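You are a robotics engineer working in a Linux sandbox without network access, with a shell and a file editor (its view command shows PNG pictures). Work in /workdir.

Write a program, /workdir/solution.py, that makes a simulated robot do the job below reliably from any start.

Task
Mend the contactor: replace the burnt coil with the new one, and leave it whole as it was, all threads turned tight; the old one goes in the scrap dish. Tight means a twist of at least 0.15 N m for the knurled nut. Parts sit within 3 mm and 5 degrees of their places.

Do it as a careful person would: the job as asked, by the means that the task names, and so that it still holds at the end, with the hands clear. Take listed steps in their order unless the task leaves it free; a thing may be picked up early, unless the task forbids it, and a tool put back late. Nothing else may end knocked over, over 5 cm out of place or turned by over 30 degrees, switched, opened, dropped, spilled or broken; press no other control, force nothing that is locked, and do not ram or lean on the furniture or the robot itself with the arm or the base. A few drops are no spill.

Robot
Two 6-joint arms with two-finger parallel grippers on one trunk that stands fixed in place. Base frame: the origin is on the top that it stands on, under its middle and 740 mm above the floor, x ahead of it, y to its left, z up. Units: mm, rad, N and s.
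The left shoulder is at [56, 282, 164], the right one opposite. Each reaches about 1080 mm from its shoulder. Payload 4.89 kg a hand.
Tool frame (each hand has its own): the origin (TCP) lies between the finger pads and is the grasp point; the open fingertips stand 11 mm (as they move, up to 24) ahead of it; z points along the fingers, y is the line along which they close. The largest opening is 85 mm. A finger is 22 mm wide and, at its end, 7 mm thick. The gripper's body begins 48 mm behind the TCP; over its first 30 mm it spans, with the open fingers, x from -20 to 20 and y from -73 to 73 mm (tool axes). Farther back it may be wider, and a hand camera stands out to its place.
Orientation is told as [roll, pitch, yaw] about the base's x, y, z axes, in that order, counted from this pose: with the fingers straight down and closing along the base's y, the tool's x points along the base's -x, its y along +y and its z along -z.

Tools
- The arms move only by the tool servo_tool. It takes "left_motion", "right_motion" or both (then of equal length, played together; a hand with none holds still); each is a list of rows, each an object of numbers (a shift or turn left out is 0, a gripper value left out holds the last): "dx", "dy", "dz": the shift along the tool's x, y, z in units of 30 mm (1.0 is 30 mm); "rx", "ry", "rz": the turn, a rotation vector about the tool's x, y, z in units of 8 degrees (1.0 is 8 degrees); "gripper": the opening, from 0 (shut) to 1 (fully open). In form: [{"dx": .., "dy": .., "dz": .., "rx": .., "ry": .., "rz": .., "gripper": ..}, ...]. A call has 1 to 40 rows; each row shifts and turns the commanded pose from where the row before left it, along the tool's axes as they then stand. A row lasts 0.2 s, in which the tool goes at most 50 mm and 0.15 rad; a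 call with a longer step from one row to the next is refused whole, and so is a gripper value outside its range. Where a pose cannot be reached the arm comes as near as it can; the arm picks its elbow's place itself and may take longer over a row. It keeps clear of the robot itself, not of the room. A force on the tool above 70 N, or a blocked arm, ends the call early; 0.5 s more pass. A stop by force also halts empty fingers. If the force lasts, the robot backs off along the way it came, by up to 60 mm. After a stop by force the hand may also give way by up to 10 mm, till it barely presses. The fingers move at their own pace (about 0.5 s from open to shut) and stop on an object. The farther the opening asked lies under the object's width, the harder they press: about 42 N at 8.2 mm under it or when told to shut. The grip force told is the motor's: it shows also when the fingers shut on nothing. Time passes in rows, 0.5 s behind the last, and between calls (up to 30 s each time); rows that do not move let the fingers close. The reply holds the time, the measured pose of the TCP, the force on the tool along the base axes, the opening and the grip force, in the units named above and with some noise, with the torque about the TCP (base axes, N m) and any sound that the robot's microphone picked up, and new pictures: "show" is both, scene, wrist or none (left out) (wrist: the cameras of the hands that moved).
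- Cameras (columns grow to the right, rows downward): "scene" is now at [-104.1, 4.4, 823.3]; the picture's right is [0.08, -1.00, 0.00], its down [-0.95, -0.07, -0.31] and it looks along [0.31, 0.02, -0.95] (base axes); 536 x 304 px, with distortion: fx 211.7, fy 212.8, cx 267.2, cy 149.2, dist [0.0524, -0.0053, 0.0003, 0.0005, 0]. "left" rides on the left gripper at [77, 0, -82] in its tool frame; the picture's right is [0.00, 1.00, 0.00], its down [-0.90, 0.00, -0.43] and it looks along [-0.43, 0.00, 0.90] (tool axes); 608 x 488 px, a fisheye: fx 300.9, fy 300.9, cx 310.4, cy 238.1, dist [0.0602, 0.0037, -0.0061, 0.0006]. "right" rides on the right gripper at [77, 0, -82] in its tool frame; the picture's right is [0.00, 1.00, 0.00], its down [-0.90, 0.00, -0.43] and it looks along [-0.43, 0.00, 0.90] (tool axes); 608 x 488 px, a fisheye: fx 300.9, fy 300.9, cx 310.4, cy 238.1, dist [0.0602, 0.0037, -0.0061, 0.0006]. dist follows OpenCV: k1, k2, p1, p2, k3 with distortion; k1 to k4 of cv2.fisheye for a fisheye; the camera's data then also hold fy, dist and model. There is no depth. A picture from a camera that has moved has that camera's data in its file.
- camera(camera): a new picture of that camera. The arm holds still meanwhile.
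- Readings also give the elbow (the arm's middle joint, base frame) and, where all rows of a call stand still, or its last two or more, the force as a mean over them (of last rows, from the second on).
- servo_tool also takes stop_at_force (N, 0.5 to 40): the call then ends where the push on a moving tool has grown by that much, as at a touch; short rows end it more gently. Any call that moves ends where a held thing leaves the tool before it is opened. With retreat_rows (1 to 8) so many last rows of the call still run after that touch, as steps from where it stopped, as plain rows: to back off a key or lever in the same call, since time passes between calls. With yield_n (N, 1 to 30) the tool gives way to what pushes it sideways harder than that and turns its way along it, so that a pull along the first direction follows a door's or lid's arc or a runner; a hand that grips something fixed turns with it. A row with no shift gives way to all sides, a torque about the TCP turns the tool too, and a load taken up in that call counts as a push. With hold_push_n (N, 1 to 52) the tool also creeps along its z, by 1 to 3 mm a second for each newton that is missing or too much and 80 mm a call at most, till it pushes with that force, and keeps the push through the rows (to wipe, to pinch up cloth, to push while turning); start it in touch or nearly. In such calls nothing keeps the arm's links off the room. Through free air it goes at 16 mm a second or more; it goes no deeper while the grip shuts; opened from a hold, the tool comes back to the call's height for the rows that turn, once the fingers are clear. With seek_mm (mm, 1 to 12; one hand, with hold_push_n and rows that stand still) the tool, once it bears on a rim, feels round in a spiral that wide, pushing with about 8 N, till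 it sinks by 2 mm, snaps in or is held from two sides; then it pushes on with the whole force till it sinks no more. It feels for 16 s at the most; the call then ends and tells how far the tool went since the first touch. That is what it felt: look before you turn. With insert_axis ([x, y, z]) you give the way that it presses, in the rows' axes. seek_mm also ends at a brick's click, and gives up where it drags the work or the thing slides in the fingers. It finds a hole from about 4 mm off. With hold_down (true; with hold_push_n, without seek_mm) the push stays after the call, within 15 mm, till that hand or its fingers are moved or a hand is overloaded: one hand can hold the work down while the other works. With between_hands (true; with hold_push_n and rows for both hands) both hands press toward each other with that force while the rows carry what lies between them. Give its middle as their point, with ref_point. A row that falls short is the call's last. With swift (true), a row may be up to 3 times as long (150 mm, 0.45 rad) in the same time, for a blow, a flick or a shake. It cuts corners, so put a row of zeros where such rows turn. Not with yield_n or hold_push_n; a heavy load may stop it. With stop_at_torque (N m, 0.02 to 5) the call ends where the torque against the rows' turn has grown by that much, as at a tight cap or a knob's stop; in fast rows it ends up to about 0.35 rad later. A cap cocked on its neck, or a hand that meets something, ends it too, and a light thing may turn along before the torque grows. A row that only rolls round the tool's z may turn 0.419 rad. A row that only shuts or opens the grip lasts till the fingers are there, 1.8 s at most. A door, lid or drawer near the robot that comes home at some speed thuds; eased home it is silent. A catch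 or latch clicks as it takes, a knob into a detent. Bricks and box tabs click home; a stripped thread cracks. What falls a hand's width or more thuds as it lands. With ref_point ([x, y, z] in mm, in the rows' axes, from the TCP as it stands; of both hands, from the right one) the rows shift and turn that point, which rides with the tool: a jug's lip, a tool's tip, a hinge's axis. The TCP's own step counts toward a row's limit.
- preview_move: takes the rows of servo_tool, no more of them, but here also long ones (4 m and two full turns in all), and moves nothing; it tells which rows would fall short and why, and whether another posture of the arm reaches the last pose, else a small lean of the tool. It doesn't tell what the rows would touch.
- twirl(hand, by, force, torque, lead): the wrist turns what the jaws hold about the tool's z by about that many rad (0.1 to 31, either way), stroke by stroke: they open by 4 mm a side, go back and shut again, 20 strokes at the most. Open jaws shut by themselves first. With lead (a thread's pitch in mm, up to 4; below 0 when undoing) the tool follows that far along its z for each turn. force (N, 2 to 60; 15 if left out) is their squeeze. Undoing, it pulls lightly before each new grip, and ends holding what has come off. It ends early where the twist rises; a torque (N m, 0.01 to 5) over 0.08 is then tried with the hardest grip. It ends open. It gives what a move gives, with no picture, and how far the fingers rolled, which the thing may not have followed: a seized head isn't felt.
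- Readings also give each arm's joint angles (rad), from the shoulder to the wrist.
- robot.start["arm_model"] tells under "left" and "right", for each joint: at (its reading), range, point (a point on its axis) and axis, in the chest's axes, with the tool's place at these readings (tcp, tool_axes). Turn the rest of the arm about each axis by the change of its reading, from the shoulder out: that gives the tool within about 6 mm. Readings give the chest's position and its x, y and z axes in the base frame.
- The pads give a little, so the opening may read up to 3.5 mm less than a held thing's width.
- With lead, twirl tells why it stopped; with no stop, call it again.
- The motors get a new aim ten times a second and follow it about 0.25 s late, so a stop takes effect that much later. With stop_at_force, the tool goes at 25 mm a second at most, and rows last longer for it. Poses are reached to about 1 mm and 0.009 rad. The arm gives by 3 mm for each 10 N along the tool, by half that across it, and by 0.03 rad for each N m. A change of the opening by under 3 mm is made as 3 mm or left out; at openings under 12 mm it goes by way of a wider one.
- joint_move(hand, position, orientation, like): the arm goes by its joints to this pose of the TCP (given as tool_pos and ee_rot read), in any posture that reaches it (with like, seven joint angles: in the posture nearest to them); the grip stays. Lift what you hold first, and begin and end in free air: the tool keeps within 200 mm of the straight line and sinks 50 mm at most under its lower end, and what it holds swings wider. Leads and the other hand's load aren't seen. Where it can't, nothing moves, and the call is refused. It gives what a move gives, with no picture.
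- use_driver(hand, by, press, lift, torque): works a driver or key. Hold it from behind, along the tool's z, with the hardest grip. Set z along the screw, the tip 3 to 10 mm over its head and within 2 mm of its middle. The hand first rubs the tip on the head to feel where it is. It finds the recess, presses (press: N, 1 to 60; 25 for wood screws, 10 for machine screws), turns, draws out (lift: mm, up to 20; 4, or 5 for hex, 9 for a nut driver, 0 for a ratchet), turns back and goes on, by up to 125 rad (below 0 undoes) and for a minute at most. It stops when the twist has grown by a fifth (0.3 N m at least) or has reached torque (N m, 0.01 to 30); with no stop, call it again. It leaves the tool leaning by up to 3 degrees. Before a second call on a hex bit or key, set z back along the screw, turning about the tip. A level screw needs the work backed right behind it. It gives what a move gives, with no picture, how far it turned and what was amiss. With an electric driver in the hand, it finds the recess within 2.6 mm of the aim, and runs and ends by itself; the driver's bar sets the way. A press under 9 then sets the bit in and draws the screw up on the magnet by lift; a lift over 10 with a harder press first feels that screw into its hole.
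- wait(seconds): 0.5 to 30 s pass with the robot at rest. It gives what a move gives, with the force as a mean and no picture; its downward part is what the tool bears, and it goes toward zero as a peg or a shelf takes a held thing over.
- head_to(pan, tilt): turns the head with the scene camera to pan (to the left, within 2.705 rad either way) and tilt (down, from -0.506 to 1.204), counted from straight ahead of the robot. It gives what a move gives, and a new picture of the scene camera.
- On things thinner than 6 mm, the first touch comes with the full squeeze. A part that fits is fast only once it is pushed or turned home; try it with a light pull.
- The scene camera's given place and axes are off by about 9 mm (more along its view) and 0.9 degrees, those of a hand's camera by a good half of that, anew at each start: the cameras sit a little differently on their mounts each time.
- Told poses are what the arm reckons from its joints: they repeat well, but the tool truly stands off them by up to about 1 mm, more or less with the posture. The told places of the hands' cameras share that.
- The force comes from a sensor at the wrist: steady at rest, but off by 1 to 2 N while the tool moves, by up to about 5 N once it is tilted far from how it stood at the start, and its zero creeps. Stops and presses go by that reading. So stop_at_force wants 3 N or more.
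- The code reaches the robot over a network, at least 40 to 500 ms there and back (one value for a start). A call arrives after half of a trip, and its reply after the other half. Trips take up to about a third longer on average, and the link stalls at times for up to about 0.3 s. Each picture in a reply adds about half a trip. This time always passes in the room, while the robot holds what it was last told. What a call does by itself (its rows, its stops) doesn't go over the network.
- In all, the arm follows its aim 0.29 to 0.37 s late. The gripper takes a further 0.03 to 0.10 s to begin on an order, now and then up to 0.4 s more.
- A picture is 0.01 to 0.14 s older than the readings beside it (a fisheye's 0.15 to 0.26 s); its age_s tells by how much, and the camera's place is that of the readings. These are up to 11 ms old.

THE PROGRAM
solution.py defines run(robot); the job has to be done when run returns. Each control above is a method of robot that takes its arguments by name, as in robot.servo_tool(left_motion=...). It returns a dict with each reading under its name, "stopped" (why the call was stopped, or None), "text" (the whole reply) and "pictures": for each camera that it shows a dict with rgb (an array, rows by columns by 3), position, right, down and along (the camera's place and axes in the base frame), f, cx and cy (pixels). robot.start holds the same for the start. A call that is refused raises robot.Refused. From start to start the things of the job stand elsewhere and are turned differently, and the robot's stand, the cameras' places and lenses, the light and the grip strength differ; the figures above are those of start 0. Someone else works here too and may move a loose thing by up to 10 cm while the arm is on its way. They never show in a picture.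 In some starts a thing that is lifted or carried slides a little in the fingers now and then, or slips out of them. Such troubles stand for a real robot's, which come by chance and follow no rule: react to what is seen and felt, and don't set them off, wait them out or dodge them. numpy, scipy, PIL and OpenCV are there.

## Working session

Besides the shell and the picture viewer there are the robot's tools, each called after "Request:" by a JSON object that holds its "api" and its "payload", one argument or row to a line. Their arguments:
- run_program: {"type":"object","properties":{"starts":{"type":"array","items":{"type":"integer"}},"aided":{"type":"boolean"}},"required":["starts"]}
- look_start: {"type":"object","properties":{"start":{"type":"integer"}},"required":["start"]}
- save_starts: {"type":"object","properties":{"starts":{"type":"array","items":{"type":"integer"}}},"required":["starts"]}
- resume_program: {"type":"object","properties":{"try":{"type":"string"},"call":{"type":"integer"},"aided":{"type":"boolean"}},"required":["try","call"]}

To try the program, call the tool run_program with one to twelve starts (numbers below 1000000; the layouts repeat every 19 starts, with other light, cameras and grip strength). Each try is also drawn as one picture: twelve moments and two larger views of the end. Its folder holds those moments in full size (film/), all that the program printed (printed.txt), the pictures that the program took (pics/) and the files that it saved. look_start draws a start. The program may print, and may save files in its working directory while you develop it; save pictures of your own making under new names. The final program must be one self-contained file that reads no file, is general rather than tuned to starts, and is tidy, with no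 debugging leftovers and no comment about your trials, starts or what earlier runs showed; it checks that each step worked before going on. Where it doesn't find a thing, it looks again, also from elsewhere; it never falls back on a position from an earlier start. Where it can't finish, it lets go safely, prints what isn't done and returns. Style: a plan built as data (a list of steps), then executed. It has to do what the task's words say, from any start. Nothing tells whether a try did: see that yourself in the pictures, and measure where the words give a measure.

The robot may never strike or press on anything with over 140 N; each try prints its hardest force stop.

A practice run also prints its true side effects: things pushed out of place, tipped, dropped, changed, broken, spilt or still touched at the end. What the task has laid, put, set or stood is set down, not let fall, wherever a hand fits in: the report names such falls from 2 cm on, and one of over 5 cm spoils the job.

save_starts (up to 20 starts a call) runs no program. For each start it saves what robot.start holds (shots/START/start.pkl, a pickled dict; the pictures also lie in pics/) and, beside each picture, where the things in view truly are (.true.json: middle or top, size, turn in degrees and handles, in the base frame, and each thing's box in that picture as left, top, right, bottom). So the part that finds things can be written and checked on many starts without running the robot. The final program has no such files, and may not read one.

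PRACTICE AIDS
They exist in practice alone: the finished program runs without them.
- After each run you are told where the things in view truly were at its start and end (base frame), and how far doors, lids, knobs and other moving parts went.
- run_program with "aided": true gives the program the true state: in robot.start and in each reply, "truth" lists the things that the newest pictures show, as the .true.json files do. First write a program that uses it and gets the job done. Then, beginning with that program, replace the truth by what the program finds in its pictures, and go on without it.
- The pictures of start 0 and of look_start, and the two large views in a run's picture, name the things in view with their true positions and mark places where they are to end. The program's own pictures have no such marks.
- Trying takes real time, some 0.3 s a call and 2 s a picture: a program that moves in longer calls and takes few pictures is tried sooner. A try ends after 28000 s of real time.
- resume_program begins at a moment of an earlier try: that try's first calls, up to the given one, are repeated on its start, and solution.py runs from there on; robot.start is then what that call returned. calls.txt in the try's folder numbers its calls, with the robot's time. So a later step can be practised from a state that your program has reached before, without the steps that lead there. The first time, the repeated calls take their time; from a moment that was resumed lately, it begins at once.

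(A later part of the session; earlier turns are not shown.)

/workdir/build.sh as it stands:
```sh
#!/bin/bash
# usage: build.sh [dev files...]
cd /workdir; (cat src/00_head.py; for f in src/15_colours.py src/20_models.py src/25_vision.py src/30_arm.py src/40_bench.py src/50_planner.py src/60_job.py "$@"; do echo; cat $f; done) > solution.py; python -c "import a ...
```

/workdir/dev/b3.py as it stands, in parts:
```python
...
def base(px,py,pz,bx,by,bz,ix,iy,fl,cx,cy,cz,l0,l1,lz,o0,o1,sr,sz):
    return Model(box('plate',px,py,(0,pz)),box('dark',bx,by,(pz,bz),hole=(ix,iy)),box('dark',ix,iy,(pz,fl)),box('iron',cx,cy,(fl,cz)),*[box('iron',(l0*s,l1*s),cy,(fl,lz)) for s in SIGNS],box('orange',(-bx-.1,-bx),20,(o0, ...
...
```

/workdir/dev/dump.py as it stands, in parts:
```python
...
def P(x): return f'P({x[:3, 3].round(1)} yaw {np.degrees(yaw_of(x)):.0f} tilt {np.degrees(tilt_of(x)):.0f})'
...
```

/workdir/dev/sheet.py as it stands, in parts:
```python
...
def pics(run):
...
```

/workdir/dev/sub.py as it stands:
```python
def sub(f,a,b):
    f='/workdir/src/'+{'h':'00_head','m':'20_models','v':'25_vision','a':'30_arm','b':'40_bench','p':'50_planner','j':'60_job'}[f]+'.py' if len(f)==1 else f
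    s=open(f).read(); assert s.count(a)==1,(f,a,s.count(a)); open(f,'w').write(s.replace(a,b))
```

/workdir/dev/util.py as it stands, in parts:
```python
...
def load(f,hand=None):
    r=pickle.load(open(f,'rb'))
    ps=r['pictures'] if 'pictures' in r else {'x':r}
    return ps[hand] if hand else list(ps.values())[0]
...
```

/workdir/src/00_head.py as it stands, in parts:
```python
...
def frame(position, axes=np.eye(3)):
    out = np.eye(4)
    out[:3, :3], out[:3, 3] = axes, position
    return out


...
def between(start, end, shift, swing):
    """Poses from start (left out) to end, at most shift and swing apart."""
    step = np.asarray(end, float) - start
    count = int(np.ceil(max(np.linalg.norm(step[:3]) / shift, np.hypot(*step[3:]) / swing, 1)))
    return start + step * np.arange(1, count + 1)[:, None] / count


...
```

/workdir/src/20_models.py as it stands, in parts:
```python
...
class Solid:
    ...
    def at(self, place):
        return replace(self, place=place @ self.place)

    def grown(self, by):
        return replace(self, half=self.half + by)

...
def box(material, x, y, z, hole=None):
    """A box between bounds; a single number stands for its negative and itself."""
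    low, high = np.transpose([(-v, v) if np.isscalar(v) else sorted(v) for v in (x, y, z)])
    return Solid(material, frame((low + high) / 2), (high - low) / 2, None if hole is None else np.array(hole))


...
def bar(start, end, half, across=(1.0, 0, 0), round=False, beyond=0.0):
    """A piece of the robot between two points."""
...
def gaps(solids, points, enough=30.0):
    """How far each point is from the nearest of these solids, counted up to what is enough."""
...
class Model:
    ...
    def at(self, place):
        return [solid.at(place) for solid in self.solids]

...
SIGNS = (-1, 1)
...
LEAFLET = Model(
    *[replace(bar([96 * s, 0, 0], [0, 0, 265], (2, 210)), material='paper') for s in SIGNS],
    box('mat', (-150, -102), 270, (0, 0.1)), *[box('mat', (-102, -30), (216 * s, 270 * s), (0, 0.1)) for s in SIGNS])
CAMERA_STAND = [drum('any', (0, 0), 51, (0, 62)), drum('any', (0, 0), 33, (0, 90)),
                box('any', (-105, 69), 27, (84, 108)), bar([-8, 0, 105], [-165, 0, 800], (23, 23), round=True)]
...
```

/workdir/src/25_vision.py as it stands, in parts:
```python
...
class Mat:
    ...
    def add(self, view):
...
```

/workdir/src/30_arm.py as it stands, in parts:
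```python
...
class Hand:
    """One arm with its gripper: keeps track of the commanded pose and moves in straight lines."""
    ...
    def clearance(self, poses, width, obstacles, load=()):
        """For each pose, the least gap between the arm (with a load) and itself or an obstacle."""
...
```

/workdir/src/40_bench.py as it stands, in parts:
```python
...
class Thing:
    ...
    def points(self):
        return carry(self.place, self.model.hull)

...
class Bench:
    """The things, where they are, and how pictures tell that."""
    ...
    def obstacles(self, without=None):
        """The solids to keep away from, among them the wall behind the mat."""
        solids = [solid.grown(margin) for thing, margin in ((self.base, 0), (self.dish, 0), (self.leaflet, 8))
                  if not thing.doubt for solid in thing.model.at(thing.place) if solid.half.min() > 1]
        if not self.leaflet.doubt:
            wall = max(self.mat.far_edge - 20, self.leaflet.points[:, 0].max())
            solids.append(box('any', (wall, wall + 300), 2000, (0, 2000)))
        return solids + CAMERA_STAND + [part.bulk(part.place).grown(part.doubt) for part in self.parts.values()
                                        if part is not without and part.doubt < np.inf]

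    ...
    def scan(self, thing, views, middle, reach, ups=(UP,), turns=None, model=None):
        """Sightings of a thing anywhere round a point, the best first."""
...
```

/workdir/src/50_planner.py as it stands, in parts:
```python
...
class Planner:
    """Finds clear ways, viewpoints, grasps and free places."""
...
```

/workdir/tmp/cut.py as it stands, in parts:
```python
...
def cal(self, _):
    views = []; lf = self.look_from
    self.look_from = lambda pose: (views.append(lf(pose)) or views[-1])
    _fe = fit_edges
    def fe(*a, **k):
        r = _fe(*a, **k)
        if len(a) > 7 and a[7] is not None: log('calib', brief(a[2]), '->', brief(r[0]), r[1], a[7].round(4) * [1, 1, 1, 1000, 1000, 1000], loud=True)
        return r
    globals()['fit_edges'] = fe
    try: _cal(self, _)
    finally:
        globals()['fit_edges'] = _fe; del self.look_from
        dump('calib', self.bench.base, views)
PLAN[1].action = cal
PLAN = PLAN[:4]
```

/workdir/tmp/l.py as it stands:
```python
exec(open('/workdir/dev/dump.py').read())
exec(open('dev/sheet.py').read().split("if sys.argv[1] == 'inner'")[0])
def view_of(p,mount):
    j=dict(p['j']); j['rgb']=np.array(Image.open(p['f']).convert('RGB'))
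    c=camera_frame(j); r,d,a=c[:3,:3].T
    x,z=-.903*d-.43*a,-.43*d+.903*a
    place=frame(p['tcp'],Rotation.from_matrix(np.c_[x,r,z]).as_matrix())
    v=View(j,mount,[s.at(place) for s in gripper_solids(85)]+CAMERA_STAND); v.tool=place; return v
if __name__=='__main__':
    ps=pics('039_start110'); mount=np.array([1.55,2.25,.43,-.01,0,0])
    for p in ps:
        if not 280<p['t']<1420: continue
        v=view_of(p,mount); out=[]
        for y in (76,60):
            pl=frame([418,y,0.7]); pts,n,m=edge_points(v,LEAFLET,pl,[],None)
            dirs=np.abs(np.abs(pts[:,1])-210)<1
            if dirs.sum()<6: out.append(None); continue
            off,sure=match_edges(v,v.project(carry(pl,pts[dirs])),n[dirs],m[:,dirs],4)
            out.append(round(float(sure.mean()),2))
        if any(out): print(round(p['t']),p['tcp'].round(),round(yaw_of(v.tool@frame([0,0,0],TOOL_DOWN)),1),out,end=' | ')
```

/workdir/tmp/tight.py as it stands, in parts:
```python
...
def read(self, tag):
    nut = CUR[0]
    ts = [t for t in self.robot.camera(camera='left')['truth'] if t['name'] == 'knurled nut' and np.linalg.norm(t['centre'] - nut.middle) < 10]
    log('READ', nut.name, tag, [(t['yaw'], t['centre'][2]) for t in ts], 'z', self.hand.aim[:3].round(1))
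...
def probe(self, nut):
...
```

View /workdir/tmp/all.png

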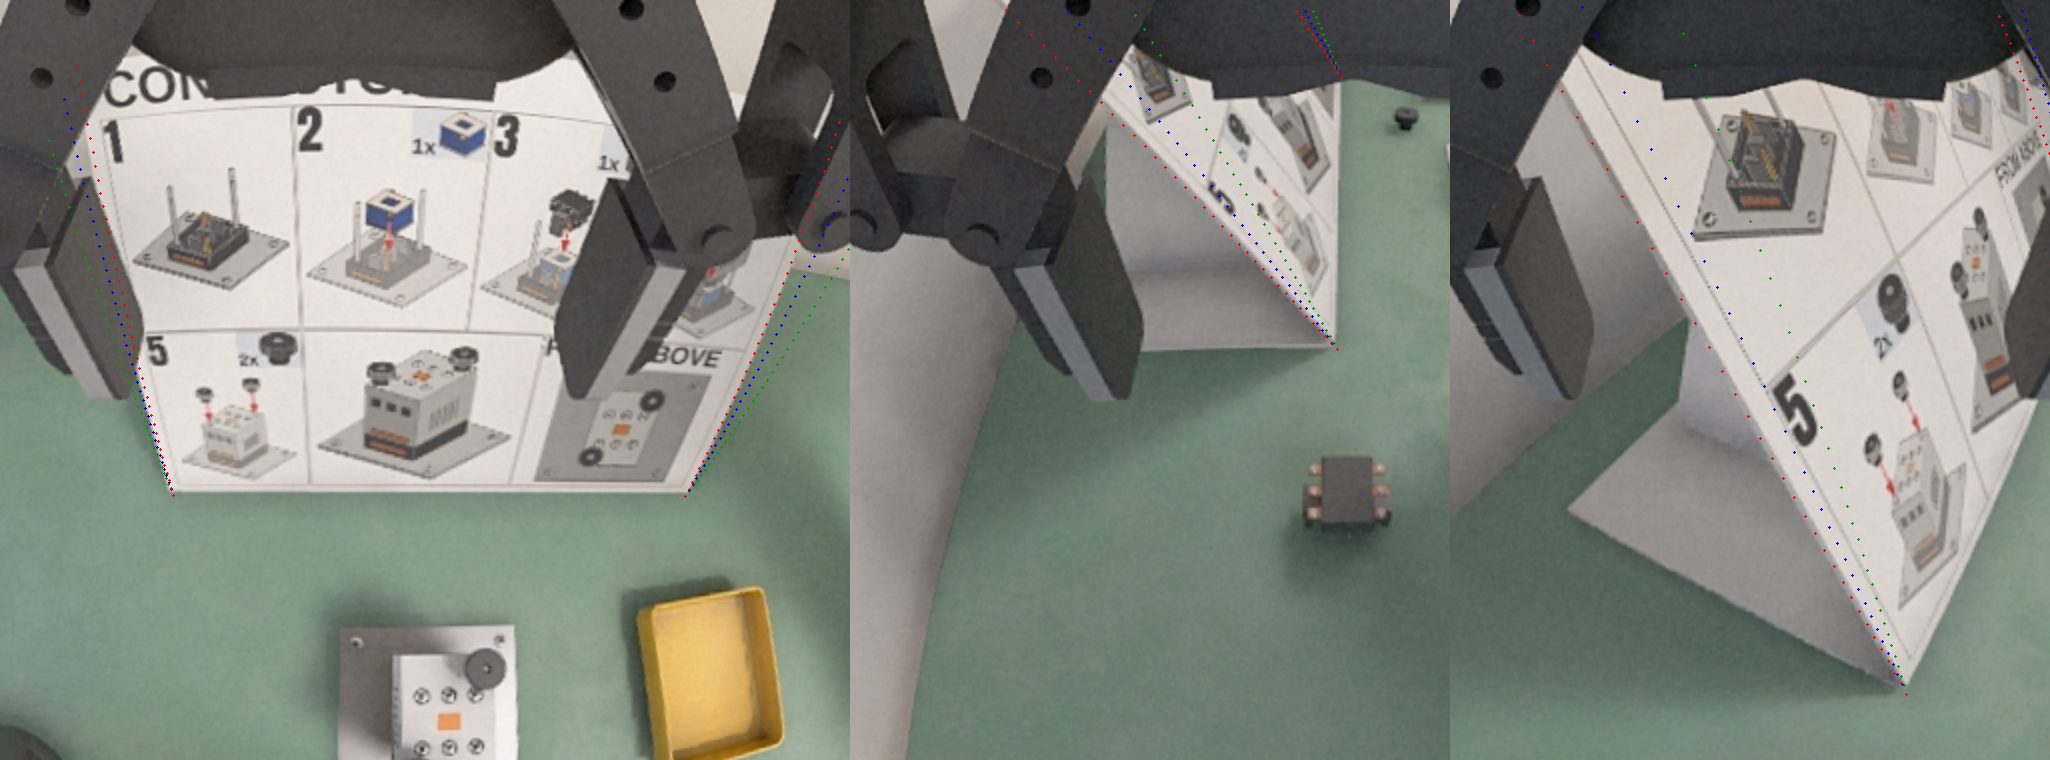

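```bash
cd /workdir && cat > tmp/e.py <<'E'
exec(open('dev/sub.py').read())
sub('m', """    *[replace(bar([96 * s, 0, 0], [0, 0, 265], (2, 210)), material='paper') for s in SIGNS],
""", """    replace(bar([-95, 0, 1], [56, 0, 264], (2, 210)), material='paper'), box('paper', 96, 210, (0, 3)),
""")
sub('m', """CAMERA_STAND = [""", """LEAFLET_BULK = bar([-24, 0, -40], [127, 0, 223], (94, 220), beyond=10)
CAMERA_STAND = [""")
sub('b', """        solids = [solid.grown(margin) for thing, margin in ((self.base, 0), (self.dish, 0), (self.leaflet, 8))
                  if not thing.doubt for solid in thing.model.at(thing.place) if solid.half.min() > 1]
        if not self.leaflet.doubt:
            wall = max(self.mat.far_edge - 20, self.leaflet.points[:, 0].max())
            solids.append(box('any', (wall, wall + 300), 2000, (0, 2000)))
""", """        solids = [solid for thing in (self.base, self.dish) if not thing.doubt
                  for solid in thing.model.at(thing.place) if solid.half.min() > 1]
        if not self.leaflet.doubt:
            wall = max(self.mat.far_edge - 20, self.leaflet.points[:, 0].max())
            solids += [LEAFLET_BULK.at(self.leaflet.place), box('any', (wall, wall + 300), 2000, (0, 2000))]
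""")
E
python3 tmp/e.py && ./build.sh && cat > tmp/l4.py <<'E'
exec(open('tmp/l.py').read().split("if __name__")[0])
class R:
    start=dict(pickle.load(open('/workdir/runs/019_start1/probe.pkl','rb'))[1]); Refused=KeyError
    def preview_move(self,**k): return {'text':''}
print(LEAFLET.low,LEAFLET.high, gaps([LEAFLET_BULK],LEAFLET.hull).round(1))
true={}
import glob
for s in range(19):
    for f in glob.glob(f'shots/{s}/**/*scene*.true.json',recursive=True):
        d=json.load(open(f)); d=d if isinstance(d,list) else d.get('things',d)
        for t in d:
            if 'leaflet' in t['name']: true[s]=t
for s in range(110,120):
    ps=pics(f'039_start{s}'); mount=np.zeros(6); b=Bench()
    vs=[view_of(p,mount) for p in ps[:2]]
    for v in vs: b.mat.add(v)
    r=b.scan(b.leaflet,vs[:2],np.array([250,0]),350,turns=np.arange(-3,4)*.12)
    t=true.get(s%19)
    print(s,t and (t['centre'],t['yaw']+90),*[f'{P(x.place)} c{x.colours:.2f} e{x.edges:.2f}' for x in r[:2]])
b=Bench(); b.base.place,b.base.doubt=frame([155,88,0]),0
b.leaflet.place,b.leaflet.doubt=frame([418,76,0.7]),0
r=R(); hand,idle=Hand(r,'left'),Hand(r,'right'); pl=Planner(hand,idle,b)
hand.aim=np.array([359.8,312.4,178,-1.047,-.25]); goal=np.array([441.7,302,259,-2.094,0])
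true=LEAFLET.at(b.leaflet.place)[:2]
poses=between(hand.aim,goal,10,.1); print(hand.clearance(poses,85,true).round(0), hand.clearance(poses,85,pl.obstacles()).round(0))
E
OMP_NUM_THREADS=1 python3 tmp/l4.py x 2>&1 | tail -30
```

```text
2004 solution.py
[ -96.73 -210.      0.  ] [ 96. 210. 265.] [-10.   -9.8 -10.   -9.8  -9.8 -10.   -9.8  -8.8  -8.8 -10.   -9.8 -10.   -9.8 -10. ]
110 ([418.0, 76.0, 133.0], 0.0) P([413.5  75.3   0. ] yaw 0 tilt 0) c0.87 e0.87 P([413.5  75.2   0. ] yaw 0 tilt 0) c0.86 e0.87
111 ([547.0, 208.0, 133.0], -3.0) P([546.5 212.5   0. ] yaw -3 tilt 0) c0.50 e0.77 P([546.5 212.4   0. ] yaw -3 tilt 0) c0.50 e0.77
112 ([490.0, 1.0, 133.0], -5.0) P([489.4   0.3  -0. ] yaw -6 tilt 0) c0.63 e0.79 P([489.4   0.3   0. ] yaw -6 tilt 0) c0.63 e0.79
113 ([497.0, 101.0, 133.0], 3.0) P([484.8 100.4   0. ] yaw 3 tilt 0) c0.65 e0.67 P([484.8 100.4   0. ] yaw 3 tilt 0) c0.65 e0.67
114 ([434.0, 31.0, 133.0], 5.0) P([431.9  30.    0. ] yaw 5 tilt 0) c0.81 e0.69 P([431.9  30.    0. ] yaw 5 tilt 0) c0.81 e0.68
115 ([498.0, -3.0, 133.0], 9.0) P([496.4  -3.6   0. ] yaw 9 tilt 0) c0.63 e0.80 P([496.4  -3.6   0. ] yaw 9 tilt 0) c0.63 e0.79
116 ([373.0, 161.0, 133.0], -9.0) P([371.6 150.5   0. ] yaw -9 tilt 0) c0.91 e0.64 P([371.6 150.5   0. ] yaw -9 tilt 0) c0.91 e0.64
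117 ([533.0, 115.0, 133.0], -2.0) P([535.7 120.5   0. ] yaw -2 tilt 0) c0.54 e0.65 P([535.6 120.5   0. ] yaw -2 tilt 0) c0.54 e0.65
118 ([554.0, -112.0, 133.0], -1.0) P([ 565.3 -120.     0. ] yaw -1 tilt 0) c0.41 e0.74 P([ 565.3 -120.1    0. ] yaw -1 tilt 0) c0.41 e0.74
119 ([595.0, 18.0, 133.0], -3.0) P([596.7  23.    0. ] yaw -3 tilt 0) c0.42 e0.82 P([596.7  23.    0. ] yaw -3 tilt 0) c0.43 e0.82
[30. 27. 22. 17. 13.  8.  3. -1. -2. -2. -2. -2.] [ 21.  16.  12.   7.   1.  -4.  -9. -12. -16. -21. -25. -22.]
```

```bash
cd /workdir && sed -i 's/PLAN = PLAN\[:4\]/PLAN = PLAN[:3]/' tmp/cut.py && sed -i "s/log('calib', brief(a\[2\]), '->', brief(r\[0\]), r\[1\], a\[7\].round(4) \* \[1, 1, 1, 1000, 1000, 1000\], loud=True)/log('calib', brief(a[2]), '->', brief(r[0]), r[1], a[7].round(4) * [1, 1, 1, 1000, 1000, 1000], loud=False)/" tmp/cut.py && sed -i "s/dump('calib', self.bench.base, views)/dump('calib', self.bench.base, self.overviews[:2] + [v for v in views if v not in self.overviews])/" tmp/cut.py && cat tmp/cut.py && ./build.sh dev/trace.py tmp/cut.py; df -h /workdir | tail -1
```

```text
ATTEMPTS = 2
_cal = Job.calibrate
def cal(self, _):
    views = []; lf = self.look_from
    self.look_from = lambda pose: (views.append(lf(pose)) or views[-1])
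    _fe = fit_edges
    def fe(*a, **k):
        r = _fe(*a, **k)
        if len(a) > 7 and a[7] is not None: log('calib', brief(a[2]), '->', brief(r[0]), r[1], a[7].round(4) * [1, 1, 1, 1000, 1000, 1000], loud=False)
        return r
    globals()['fit_edges'] = fe
    try: _cal(self, _)
    finally:
        globals()['fit_edges'] = _fe; del self.look_from
        dump('calib', self.bench.base, self.overviews[:2] + [v for v in views if v not in self.overviews])
PLAN[1].action = cal
PLAN = PLAN[:3]
2152 solution.py
/dev/vda        252G  4.7G   77G   6% /
```

Request:
{"api": "run_program", "payload": {
  "starts": [200,201,202,203,204,205,206,207,208,209,210,211],
  "aided": true
}}

```text
start 200: the program ran to its end; ended at 56 s after 44 calls; force stops 0; side effects: none; picture: runs/046_start200/film.png
truly, at the start (base frame, mm): new coil middle [176.0, 99.0, 14.0], turned 176.0 degrees; contactor cover middle [260.0, 40.0, 55.0], turned -90.0 degrees; knurled nut middle [229.0, 59.0, 95.0], turned -90.0 degrees; knurled nut middle [291.0, 21.0, 95.0], turned -90.0 degrees; con scrap top [307.0, -140.0, 4.0], turned -94.0 degrees; contactor leaflet middle [535.0, 35.0, 133.0], turned -94.0 degrees; scrap dish middle [307.0, -140.0, 14.0], turned -94.0 degrees
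truly, at the end (base frame, mm): new coil middle [176.0, 99.0, 14.0], turned 176.0 degrees; contactor cover middle [260.0, 40.0, 55.0], turned -90.0 degrees; knurled nut middle [229.0, 59.0, 95.0], turned -90.0 degrees; knurled nut middle [291.0, 21.0, 95.0], turned -90.0 degrees; con scrap top [307.0, -140.0, 4.0], turned -94.0 degrees; scrap dish middle [307.0, -140.0, 14.0], turned -94.0 degrees; contactor leaflet middle [535.0, 35.0, 133.0], turned -94.0 degrees
42.0 survey leaflet err [ 1.2 -1.8] yaw -3.8
42.0 survey scrap dish err [-0. -0.] yaw -94.0
The contactor is mended.
42.0 end cpu 17 views 9 mount [-1.35  1.36 -0.89 -0.01  0.    0.01]

start 201: the program ran to its end; ended at 68 s after 44 calls; force stops 0; side effects: none; picture: runs/046_start201/film.png
truly, at the start (base frame, mm): new coil middle [102.0, -66.0, 14.0], turned 42.0 degrees; contactor cover middle [260.0, 90.0, 55.0], turned -90.0 degrees; knurled nut middle [229.0, 109.0, 95.0], turned -90.0 degrees; knurled nut middle [291.0, 71.0, 95.0], turned -90.0 degrees; con scrap top [332.0, -58.0, 4.0], turned -77.0 degrees; contactor leaflet middle [537.0, 16.0, 133.0], turned -91.0 degrees; scrap dish middle [332.0, -58.0, 14.0], turned -77.0 degrees
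truly, at the end (base frame, mm): new coil middle [102.0, -66.0, 14.0], turned 42.0 degrees; contactor cover middle [260.0, 90.0, 55.0], turned -90.0 degrees; knurled nut middle [229.0, 109.0, 95.0], turned -90.0 degrees; knurled nut middle [291.0, 71.0, 95.0], turned -90.0 degrees; con scrap top [332.0, -58.0, 4.0], turned -77.0 degrees; scrap dish middle [332.0, -58.0, 14.0], turned -77.0 degrees; contactor leaflet middle [537.0, 16.0, 133.0], turned -91.0 degrees
51.4 survey leaflet err [ 2.6 -2.7] yaw -1.4
51.4 survey scrap dish err [ 0.3 -0.6] yaw -77.0
The contactor is mended.
51.4 end cpu 16 views 9 mount [-2.76  5.15  1.82 -0.   -0.01  0.  ]

start 202: the program ran to its end; ended at 54 s after 44 calls; force stops 0; side effects: none; picture: runs/046_start202/film.png
truly, at the start (base frame, mm): new coil middle [296.0, 229.0, 14.0], turned -154.0 degrees; contactor cover middle [310.0, 90.0, 55.0], turned -90.0 degrees; knurled nut middle [279.0, 109.0, 95.0], turned -90.0 degrees; knurled nut middle [341.0, 71.0, 95.0], turned -90.0 degrees; con scrap top [311.0, -116.0, 4.0], turned -111.0 degrees; contactor leaflet middle [573.0, 148.0, 133.0], turned -88.0 degrees; scrap dish middle [311.0, -116.0, 14.0], turned -111.0 degrees
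truly, at the end (base frame, mm): new coil middle [296.0, 229.0, 14.0], turned -154.0 degrees; contactor cover middle [310.0, 90.0, 55.0], turned -90.0 degrees; knurled nut middle [279.0, 109.0, 95.0], turned -90.0 degrees; knurled nut middle [341.0, 71.0, 95.0], turned -90.0 degrees; con scrap top [311.0, -116.0, 4.0], turned -111.0 degrees; scrap dish middle [311.0, -116.0, 14.0], turned -111.0 degrees; contactor leaflet middle [573.0, 148.0, 133.0], turned -88.0 degrees
41.9 survey leaflet err [ 0.8 -2.4] yaw 1.9
41.9 survey scrap dish err [-0.6 -0.2] yaw 69.4
The contactor is mended.
41.9 end cpu 16 views 9 mount [ 5.57  0.35 -2.56 -0.01 -0.    0.  ]

start 203: the program ran to its end; ended at 66 s after 44 calls; force stops 0; side effects: none; picture: runs/046_start203/film.png
truly, at the start (base frame, mm): new coil middle [165.0, -71.0, 14.0], turned -59.0 degrees; contactor cover middle [260.0, 90.0, 55.0], turned -90.0 degrees; knurled nut middle [229.0, 109.0, 95.0], turned -90.0 degrees; knurled nut middle [291.0, 71.0, 95.0], turned -90.0 degrees; con scrap top [304.0, -123.0, 4.0], turned 15.0 degrees; contactor leaflet middle [547.0, 142.0, 133.0], turned -88.0 degrees; scrap dish middle [304.0, -123.0, 14.0], turned 15.0 degrees
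truly, at the end (base frame, mm): new coil middle [165.0, -71.0, 14.0], turned -59.0 degrees; contactor cover middle [260.0, 90.0, 55.0], turned -90.0 degrees; knurled nut middle [229.0, 109.0, 95.0], turned -90.0 degrees; knurled nut middle [291.0, 71.0, 95.0], turned -90.0 degrees; con scrap top [304.0, -123.0, 4.0], turned 15.0 degrees; scrap dish middle [304.0, -123.0, 14.0], turned 15.0 degrees; contactor leaflet middle [547.0, 142.0, 133.0], turned -88.0 degrees
49.3 survey leaflet err [ 1.9 -0.4] yaw 1.6
49.3 survey scrap dish err [-0.3 -0. ] yaw -164.9
The contactor is mended.
49.3 end cpu 17 views 9 mount [ 3.54 -1.4   2.89 -0.01 -0.   -0.01]

start 204: the program ran to its end; ended at 53 s after 44 calls; force stops 0; side effects: none; picture: runs/046_start204/film.png
truly, at the start (base frame, mm): new coil middle [130.0, 24.0, 14.0], turned 46.0 degrees; contactor cover middle [310.0, 140.0, 55.0], turned -90.0 degrees; knurled nut middle [279.0, 159.0, 95.0], turned -90.0 degrees; knurled nut middle [341.0, 121.0, 95.0], turned -90.0 degrees; con scrap top [371.0, -70.0, 4.0], turned -135.0 degrees; contactor leaflet middle [593.0, 164.0, 133.0], turned -86.0 degrees; scrap dish middle [371.0, -70.0, 14.0], turned -135.0 degrees
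truly, at the end (base frame, mm): new coil middle [130.0, 24.0, 14.0], turned 46.0 degrees; contactor cover middle [310.0, 140.0, 55.0], turned -90.0 degrees; knurled nut middle [279.0, 159.0, 95.0], turned -90.0 degrees; knurled nut middle [341.0, 121.0, 95.0], turned -90.0 degrees; con scrap top [371.0, -70.0, 4.0], turned -135.0 degrees; scrap dish middle [371.0, -70.0, 14.0], turned -135.0 degrees; contactor leaflet middle [593.0, 164.0, 133.0], turned -86.0 degrees
40.6 survey leaflet err [0.9 0.4] yaw 3.7
40.6 survey scrap dish err [ 0.  -0.3] yaw -135.2
The contactor is mended.
40.6 end cpu 17 views 9 mount [10.41  2.34  3.45 -0.01 -0.   -0.01]

start 205: the program ran to its end; ended at 64 s after 44 calls; force stops 0; side effects: none; picture: runs/046_start205/film.png
truly, at the start (base frame, mm): new coil middle [4.0, 91.0, 14.0], turned 45.0 degrees; contactor cover middle [160.0, 90.0, 55.0], turned -90.0 degrees; knurled nut middle [129.0, 109.0, 95.0], turned -90.0 degrees; knurled nut middle [191.0, 71.0, 95.0], turned -90.0 degrees; con scrap top [169.0, -136.0, 4.0], turned 6.0 degrees; contactor leaflet middle [418.0, 76.0, 133.0], turned -90.0 degrees; scrap dish middle [169.0, -136.0, 14.0], turned 6.0 degrees
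truly, at the end (base frame, mm): new coil middle [4.0, 91.0, 14.0], turned 45.0 degrees; contactor cover middle [160.0, 90.0, 55.0], turned -90.0 degrees; knurled nut middle [129.0, 109.0, 95.0], turned -90.0 degrees; knurled nut middle [191.0, 71.0, 95.0], turned -90.0 degrees; con scrap top [169.0, -136.0, 4.0], turned 6.0 degrees; contactor leaflet middle [418.0, 76.0, 133.0], turned -90.0 degrees; scrap dish middle [169.0, -136.0, 14.0], turned 6.0 degrees
46.7 survey leaflet err [-0.6 -2.8] yaw -0.4
46.7 survey scrap dish err [-2.1 -0.4] yaw 5.7
The contactor is mended.
46.7 end cpu 20 views 9 mount [-3.25 -1.65 -4.24 -0.   -0.01  0.01]

start 206: the program ran to its end; ended at 57 s after 44 calls; force stops 0; side effects: none; picture: runs/046_start206/film.png
truly, at the start (base frame, mm): new coil middle [197.0, 1.0, 14.0], turned 24.0 degrees; contactor cover middle [310.0, 140.0, 55.0], turned -90.0 degrees; knurled nut middle [279.0, 159.0, 95.0], turned -90.0 degrees; knurled nut middle [341.0, 121.0, 95.0], turned -90.0 degrees; con scrap top [326.0, -127.0, 4.0], turned 111.0 degrees; contactor leaflet middle [547.0, 208.0, 133.0], turned -93.0 degrees; scrap dish middle [326.0, -127.0, 14.0], turned 111.0 degrees
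truly, at the end (base frame, mm): new coil middle [197.0, 1.0, 14.0], turned 24.0 degrees; contactor cover middle [310.0, 140.0, 55.0], turned -90.0 degrees; knurled nut middle [279.0, 159.0, 95.0], turned -90.0 degrees; knurled nut middle [341.0, 121.0, 95.0], turned -90.0 degrees; con scrap top [326.0, -127.0, 4.0], turned 111.0 degrees; contactor leaflet middle [547.0, 208.0, 133.0], turned -93.0 degrees; scrap dish middle [326.0, -127.0, 14.0], turned 111.0 degrees
43.7 survey leaflet err [ 2.6 -0.9] yaw -3.3
43.7 survey scrap dish err [ 0.4 -0.2] yaw -69.2
The contactor is mended.
43.7 end cpu 17 views 9 mount [ 0.44 -2.02  3.12  0.01 -0.   -0.  ]

start 207: the program ran to its end; ended at 64 s after 44 calls; force stops 0; side effects: none; picture: runs/046_start207/film.png
truly, at the start (base frame, mm): new coil middle [165.0, 180.0, 14.0], turned 38.0 degrees; contactor cover middle [260.0, 90.0, 55.0], turned -90.0 degrees; knurled nut middle [229.0, 109.0, 95.0], turned -90.0 degrees; knurled nut middle [291.0, 71.0, 95.0], turned -90.0 degrees; con scrap top [176.0, -125.0, 4.0], turned 176.0 degrees; contactor leaflet middle [490.0, 0.0, 133.0], turned -95.0 degrees
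truly, at the end (base frame, mm): new coil middle [165.0, 180.0, 14.0], turned 38.0 degrees; contactor cover middle [260.0, 90.0, 55.0], turned -90.0 degrees; knurled nut middle [229.0, 109.0, 95.0], turned -90.0 degrees; knurled nut middle [291.0, 71.0, 95.0], turned -90.0 degrees; con scrap top [176.0, -125.0, 4.0], turned 176.0 degrees; contactor leaflet middle [490.0, 0.0, 133.0], turned -95.0 degrees; scrap dish middle [176.0, -125.0, 14.0], turned 176.0 degrees
49.3 survey leaflet err [1.3 1.5] yaw -5.3
49.3 survey scrap dish err [-0.4  1. ] yaw 175.7
The contactor is mended.
49.3 end cpu 16 views 9 mount [-1.12  3.15 -6.6  -0.    0.01  0.  ]

start 208: the program ran to its end; ended at 57 s after 44 calls; force stops 0; side effects: none; picture: runs/046_start208/film.png
truly, at the start (base frame, mm): new coil middle [66.0, 158.0, 14.0], turned -40.0 degrees; contactor cover middle [210.0, 140.0, 55.0], turned -90.0 degrees; knurled nut middle [179.0, 159.0, 95.0], turned -90.0 degrees; knurled nut middle [241.0, 121.0, 95.0], turned -90.0 degrees; con scrap top [184.0, -65.0, 4.0], turned -64.0 degrees; contactor leaflet middle [497.0, 101.0, 133.0], turned -87.0 degrees; scrap dish middle [184.0, -65.0, 14.0], turned -64.0 degrees
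truly, at the end (base frame, mm): new coil middle [66.0, 158.0, 14.0], turned -40.0 degrees; contactor cover middle [210.0, 140.0, 55.0], turned -90.0 degrees; knurled nut middle [179.0, 159.0, 95.0], turned -90.0 degrees; knurled nut middle [241.0, 121.0, 95.0], turned -90.0 degrees; con scrap top [184.0, -65.0, 4.0], turned -64.0 degrees; scrap dish middle [184.0, -65.0, 14.0], turned -64.0 degrees; contactor leaflet middle [497.0, 101.0, 133.0], turned -87.0 degrees
42.4 survey leaflet err [ 0.6 -0.5] yaw 2.6
42.4 survey scrap dish err [-1.3 -1.1] yaw 116.1
The contactor is mended.
42.4 end cpu 18 views 9 mount [-3.95  0.68  5.02 -0.01 -0.    0.  ]

start 209: the program ran to its end; ended at 53 s after 44 calls; force stops 0; side effects: none; picture: runs/046_start209/film.png
truly, at the start (base frame, mm): new coil middle [278.0, -18.0, 14.0], turned 99.0 degrees; contactor cover middle [160.0, 40.0, 55.0], turned -90.0 degrees; knurled nut middle [129.0, 59.0, 95.0], turned -90.0 degrees; knurled nut middle [191.0, 21.0, 95.0], turned -90.0 degrees; con scrap top [130.0, -149.0, 4.0], turned 156.0 degrees; contactor leaflet middle [434.0, 31.0, 133.0], turned -85.0 degrees
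truly, at the end (base frame, mm): new coil middle [278.0, -18.0, 14.0], turned 99.0 degrees; contactor cover middle [160.0, 40.0, 55.0], turned -90.0 degrees; knurled nut middle [129.0, 59.0, 95.0], turned -90.0 degrees; knurled nut middle [191.0, 21.0, 95.0], turned -90.0 degrees; con scrap top [130.0, -149.0, 4.0], turned 156.0 degrees; scrap dish middle [130.0, -149.0, 14.0], turned 156.0 degrees; contactor leaflet middle [434.0, 31.0, 133.0], turned -85.0 degrees
40.2 survey leaflet err [1.3 0.7] yaw 5.2
40.2 survey scrap dish err [-0.4  0. ] yaw -23.7
The contactor is mended.
40.2 end cpu 17 views 9 mount [-0.66  0.96  0.02 -0.   -0.    0.01]

start 210: the program ran to its end; ended at 51 s after 44 calls; force stops 0; side effects: none; picture: runs/046_start210/film.png
truly, at the start (base frame, mm): new coil middle [104.0, 15.0, 14.0], turned 96.0 degrees; contactor cover middle [260.0, -10.0, 55.0], turned -90.0 degrees; knurled nut middle [229.0, 9.0, 95.0], turned -90.0 degrees; knurled nut middle [291.0, -29.0, 95.0], turned -90.0 degrees; con scrap top [265.0, -249.0, 4.0], turned 116.0 degrees; contactor leaflet middle [498.0, -3.0, 133.0], turned -81.0 degrees; scrap dish middle [265.0, -249.0, 14.0], turned 116.0 degrees
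truly, at the end (base frame, mm): new coil middle [104.0, 15.0, 14.0], turned 96.0 degrees; contactor cover middle [260.0, -10.0, 55.0], turned -90.0 degrees; knurled nut middle [229.0, 9.0, 95.0], turned -90.0 degrees; knurled nut middle [291.0, -29.0, 95.0], turned -90.0 degrees; con scrap top [265.0, -249.0, 4.0], turned 116.0 degrees; contactor leaflet middle [498.0, -3.0, 133.0], turned -81.0 degrees; scrap dish middle [265.0, -249.0, 14.0], turned 116.0 degrees
39.0 survey leaflet err [2.3 0.7] yaw 9.2
39.0 survey scrap dish err [0.4 0.4] yaw -64.5
The contactor is mended.
39.0 end cpu 16 views 9 mount [ 2.19  0.34 -5.08  0.   -0.01 -0.  ]

start 211: the program ran to its end; ended at 55 s after 44 calls; force stops 0; side effects: none; picture: runs/046_start211/film.png
truly, at the start (base frame, mm): new coil middle [66.0, 117.0, 14.0], turned -18.0 degrees; contactor cover middle [160.0, 40.0, 55.0], turned -90.0 degrees; knurled nut middle [129.0, 59.0, 95.0], turned -90.0 degrees; knurled nut middle [191.0, 21.0, 95.0], turned -90.0 degrees; con scrap top [105.0, -154.0, 4.0], turned -46.0 degrees; contactor leaflet middle [373.0, 161.0, 133.0], turned -99.0 degrees
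truly, at the end (base frame, mm): new coil middle [66.0, 117.0, 14.0], turned -18.0 degrees; contactor cover middle [160.0, 40.0, 55.0], turned -90.0 degrees; knurled nut middle [129.0, 59.0, 95.0], turned -90.0 degrees; knurled nut middle [191.0, 21.0, 95.0], turned -90.0 degrees; con scrap top [105.0, -154.0, 4.0], turned -46.0 degrees; scrap dish middle [105.0, -154.0, 14.0], turned -46.0 degrees; contactor leaflet middle [373.0, 161.0, 133.0], turned -99.0 degrees
40.3 survey leaflet err [ 0.6 -1.3] yaw -9.5
40.3 survey scrap dish err [-0.7 -0.1] yaw 134.2
The contactor is mended.
40.3 end cpu 19 views 9 mount [ 1.6  -2.09 -2.21 -0.   -0.   -0.  ]
```

Request:
{"api": "run_program", "payload": {
  "starts": [212,213,214,215,216,217,218],
  "aided": true
}}

```text
start 212: the program ran to its end; ended at 61 s after 44 calls; force stops 0; side effects: none; picture: runs/047_start212/film.png
truly, at the start (base frame, mm): new coil middle [156.0, -18.0, 14.0], turned -32.0 degrees; contactor cover middle [260.0, 90.0, 55.0], turned -90.0 degrees; knurled nut middle [229.0, 109.0, 95.0], turned -90.0 degrees; knurled nut middle [291.0, 71.0, 95.0], turned -90.0 degrees; con scrap top [290.0, -67.0, 4.0], turned -119.0 degrees; contactor leaflet middle [533.0, 115.0, 133.0], turned -92.0 degrees; scrap dish middle [290.0, -67.0, 14.0], turned -119.0 degrees
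truly, at the end (base frame, mm): new coil middle [156.0, -18.0, 14.0], turned -32.0 degrees; contactor cover middle [260.0, 90.0, 55.0], turned -90.0 degrees; knurled nut middle [229.0, 109.0, 95.0], turned -90.0 degrees; knurled nut middle [291.0, 71.0, 95.0], turned -90.0 degrees; con scrap top [290.0, -67.0, 4.0], turned -119.0 degrees; scrap dish middle [290.0, -67.0, 14.0], turned -119.0 degrees; contactor leaflet middle [533.0, 115.0, 133.0], turned -92.0 degrees
46.2 survey leaflet err [ 3.2 -2. ] yaw -2.3
46.2 survey scrap dish err [ 0.2 -1.5] yaw -119.1
The contactor is mended.
46.2 end cpu 16 views 9 mount [2.25 4.56 0.3  0.   0.01 0.  ]

start 213: the program ran to its end; ended at 59 s after 44 calls; force stops 0; side effects: none; picture: runs/047_start213/film.png
truly, at the start (base frame, mm): new coil middle [178.0, -120.0, 14.0], turned -160.0 degrees; contactor cover middle [260.0, -10.0, 55.0], turned -90.0 degrees; knurled nut middle [229.0, 9.0, 95.0], turned -90.0 degrees; knurled nut middle [291.0, -29.0, 95.0], turned -90.0 degrees; con scrap top [340.0, -178.0, 4.0], turned -106.0 degrees; contactor leaflet middle [554.0, -112.0, 133.0], turned -91.0 degrees
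truly, at the end (base frame, mm): new coil middle [178.0, -120.0, 14.0], turned -160.0 degrees; contactor cover middle [260.0, -10.0, 55.0], turned -90.0 degrees; knurled nut middle [229.0, 9.0, 95.0], turned -90.0 degrees; knurled nut middle [291.0, -29.0, 95.0], turned -90.0 degrees; con scrap top [340.0, -178.0, 4.0], turned -106.0 degrees; scrap dish middle [340.0, -178.0, 14.0], turned -106.0 degrees; contactor leaflet middle [554.0, -112.0, 133.0], turned -91.0 degrees
44.6 survey leaflet err [2.5 2.5] yaw -1.0
44.6 survey scrap dish err [1.3 2.8] yaw -104.9
The contactor is mended.
44.6 end cpu 16 views 9 mount [ 1.15  1.52  0.86 -0.    0.01 -0.  ]

start 214: the program ran to its end; ended at 56 s after 44 calls; force stops 0; side effects: none; picture: runs/047_start214/film.png
truly, at the start (base frame, mm): new coil middle [173.0, -32.0, 14.0], turned 43.0 degrees; contactor cover middle [310.0, 40.0, 55.0], turned -90.0 degrees; knurled nut middle [279.0, 59.0, 95.0], turned -90.0 degrees; knurled nut middle [341.0, 21.0, 95.0], turned -90.0 degrees; con scrap top [341.0, -227.0, 4.0], turned -101.0 degrees; contactor leaflet middle [595.0, 18.0, 133.0], turned -93.0 degrees; scrap dish middle [341.0, -227.0, 14.0], turned -101.0 degrees
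truly, at the end (base frame, mm): new coil middle [173.0, -32.0, 14.0], turned 43.0 degrees; contactor cover middle [310.0, 40.0, 55.0], turned -90.0 degrees; knurled nut middle [279.0, 59.0, 95.0], turned -90.0 degrees; knurled nut middle [341.0, 21.0, 95.0], turned -90.0 degrees; con scrap top [341.0, -227.0, 4.0], turned -101.0 degrees; contactor leaflet middle [595.0, 18.0, 133.0], turned -93.0 degrees; scrap dish middle [341.0, -227.0, 14.0], turned -101.0 degrees
43.0 survey leaflet err [ 0.7 -0.4] yaw -3.1
43.0 survey scrap dish err [-1.4  0.4] yaw -101.2
The contactor is mended.
43.0 end cpu 15 views 9 mount [ 2.61  1.8   2.37  0.01 -0.    0.  ]

start 215: the program ran to its end; ended at 61 s after 44 calls; force stops 0; side effects: none; picture: runs/047_start215/film.png
truly, at the start (base frame, mm): new coil middle [132.0, 45.0, 14.0], turned -22.0 degrees; contactor cover middle [260.0, 90.0, 55.0], turned -90.0 degrees; knurled nut middle [229.0, 109.0, 95.0], turned -90.0 degrees; knurled nut middle [291.0, 71.0, 95.0], turned -90.0 degrees; con scrap top [287.0, -64.0, 4.0], turned -15.0 degrees; contactor leaflet middle [532.0, 45.0, 133.0], turned -98.0 degrees; scrap dish middle [287.0, -64.0, 14.0], turned -15.0 degrees
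truly, at the end (base frame, mm): new coil middle [132.0, 45.0, 14.0], turned -22.0 degrees; contactor cover middle [260.0, 90.0, 55.0], turned -90.0 degrees; knurled nut middle [229.0, 109.0, 95.0], turned -90.0 degrees; knurled nut middle [291.0, 71.0, 95.0], turned -90.0 degrees; con scrap top [287.0, -64.0, 4.0], turned -15.0 degrees; scrap dish middle [287.0, -64.0, 14.0], turned -15.0 degrees; contactor leaflet middle [532.0, 45.0, 133.0], turned -98.0 degrees
46.5 survey leaflet err [ 1.1 -2. ] yaw -8.0
46.5 survey scrap dish err [-0.7  0.2] yaw 164.6
The contactor is mended.
46.5 end cpu 16 views 9 mount [ 0.52  4.1  -2.17 -0.   -0.   -0.  ]

start 216: the program ran to its end; ended at 63 s after 44 calls; force stops 0; side effects: none; picture: runs/047_start216/film.png
truly, at the start (base frame, mm): new coil middle [87.0, -13.0, 14.0], turned 83.0 degrees; contactor cover middle [210.0, 40.0, 55.0], turned -90.0 degrees; knurled nut middle [179.0, 59.0, 95.0], turned -90.0 degrees; knurled nut middle [241.0, 21.0, 95.0], turned -90.0 degrees; con scrap top [258.0, -219.0, 4.0], turned -99.0 degrees; contactor leaflet middle [489.0, 83.0, 133.0], turned -96.0 degrees; scrap dish middle [258.0, -219.0, 14.0], turned -99.0 degrees
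truly, at the end (base frame, mm): new coil middle [87.0, -13.0, 14.0], turned 83.0 degrees; contactor cover middle [210.0, 40.0, 55.0], turned -90.0 degrees; knurled nut middle [179.0, 59.0, 95.0], turned -90.0 degrees; knurled nut middle [241.0, 21.0, 95.0], turned -90.0 degrees; con scrap top [258.0, -219.0, 4.0], turned -99.0 degrees; contactor leaflet middle [489.0, 83.0, 133.0], turned -96.0 degrees; scrap dish middle [258.0, -219.0, 14.0], turned -99.0 degrees
48.1 survey leaflet err [ 2.4 -0.8] yaw -6.0
48.1 survey scrap dish err [0.4 0.5] yaw 81.4
The contactor is mended.
48.1 end cpu 16 views 9 mount [ 2.89  5.08 -0.92 -0.    0.   -0.  ]

start 217: the program ran to its end; ended at 53 s after 44 calls; force stops 0; side effects: none; picture: runs/047_start217/film.png
truly, at the start (base frame, mm): new coil middle [150.0, -71.0, 14.0], turned -57.0 degrees; contactor cover middle [310.0, 90.0, 55.0], turned -90.0 degrees; knurled nut middle [279.0, 109.0, 95.0], turned -90.0 degrees; knurled nut middle [341.0, 71.0, 95.0], turned -90.0 degrees; con scrap top [338.0, -129.0, 4.0], turned -152.0 degrees; contactor leaflet middle [569.0, 111.0, 133.0], turned -88.0 degrees; scrap dish middle [338.0, -129.0, 14.0], turned -152.0 degrees
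truly, at the end (base frame, mm): new coil middle [150.0, -71.0, 14.0], turned -57.0 degrees; contactor cover middle [310.0, 90.0, 55.0], turned -90.0 degrees; knurled nut middle [279.0, 109.0, 95.0], turned -90.0 degrees; knurled nut middle [341.0, 71.0, 95.0], turned -90.0 degrees; con scrap top [338.0, -129.0, 4.0], turned -152.0 degrees; scrap dish middle [338.0, -129.0, 14.0], turned -152.0 degrees; contactor leaflet middle [569.0, 111.0, 133.0], turned -88.0 degrees
40.6 survey leaflet err [ 1.3 -0.1] yaw 1.6
40.6 survey scrap dish err [-0.4  0. ] yaw -151.9
The contactor is mended.
40.6 end cpu 16 views 9 mount [ 4.57 -0.2   1.21  0.    0.01 -0.  ]

start 218: the program ran to its end; ended at 59 s after 44 calls; force stops 0; side effects: none; picture: runs/047_start218/film.png
truly, at the start (base frame, mm): new coil middle [83.0, 65.0, 14.0], turned -10.0 degrees; contactor cover middle [210.0, 40.0, 55.0], turned -90.0 degrees; knurled nut middle [179.0, 59.0, 95.0], turned -90.0 degrees; knurled nut middle [241.0, 21.0, 95.0], turned -90.0 degrees; con scrap top [243.0, -193.0, 4.0], turned -76.0 degrees; contactor leaflet middle [480.0, 33.0, 133.0], turned -92.0 degrees; scrap dish middle [243.0, -193.0, 14.0], turned -76.0 degrees
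truly, at the end (base frame, mm): new coil middle [83.0, 65.0, 14.0], turned -10.0 degrees; contactor cover middle [210.0, 40.0, 55.0], turned -90.0 degrees; knurled nut middle [179.0, 59.0, 95.0], turned -90.0 degrees; knurled nut middle [241.0, 21.0, 95.0], turned -90.0 degrees; con scrap top [243.0, -193.0, 4.0], turned -76.0 degrees; scrap dish middle [243.0, -193.0, 14.0], turned -76.0 degrees; contactor leaflet middle [480.0, 33.0, 133.0], turned -92.0 degrees
44.6 survey leaflet err [-0.3 -2.5] yaw -2.3
44.6 survey scrap dish err [-2.5 -1.7] yaw 104.3
The contactor is mended.
44.6 end cpu 16 views 9 mount [ 6.2   0.81 -2.02  0.   -0.    0.  ]
```

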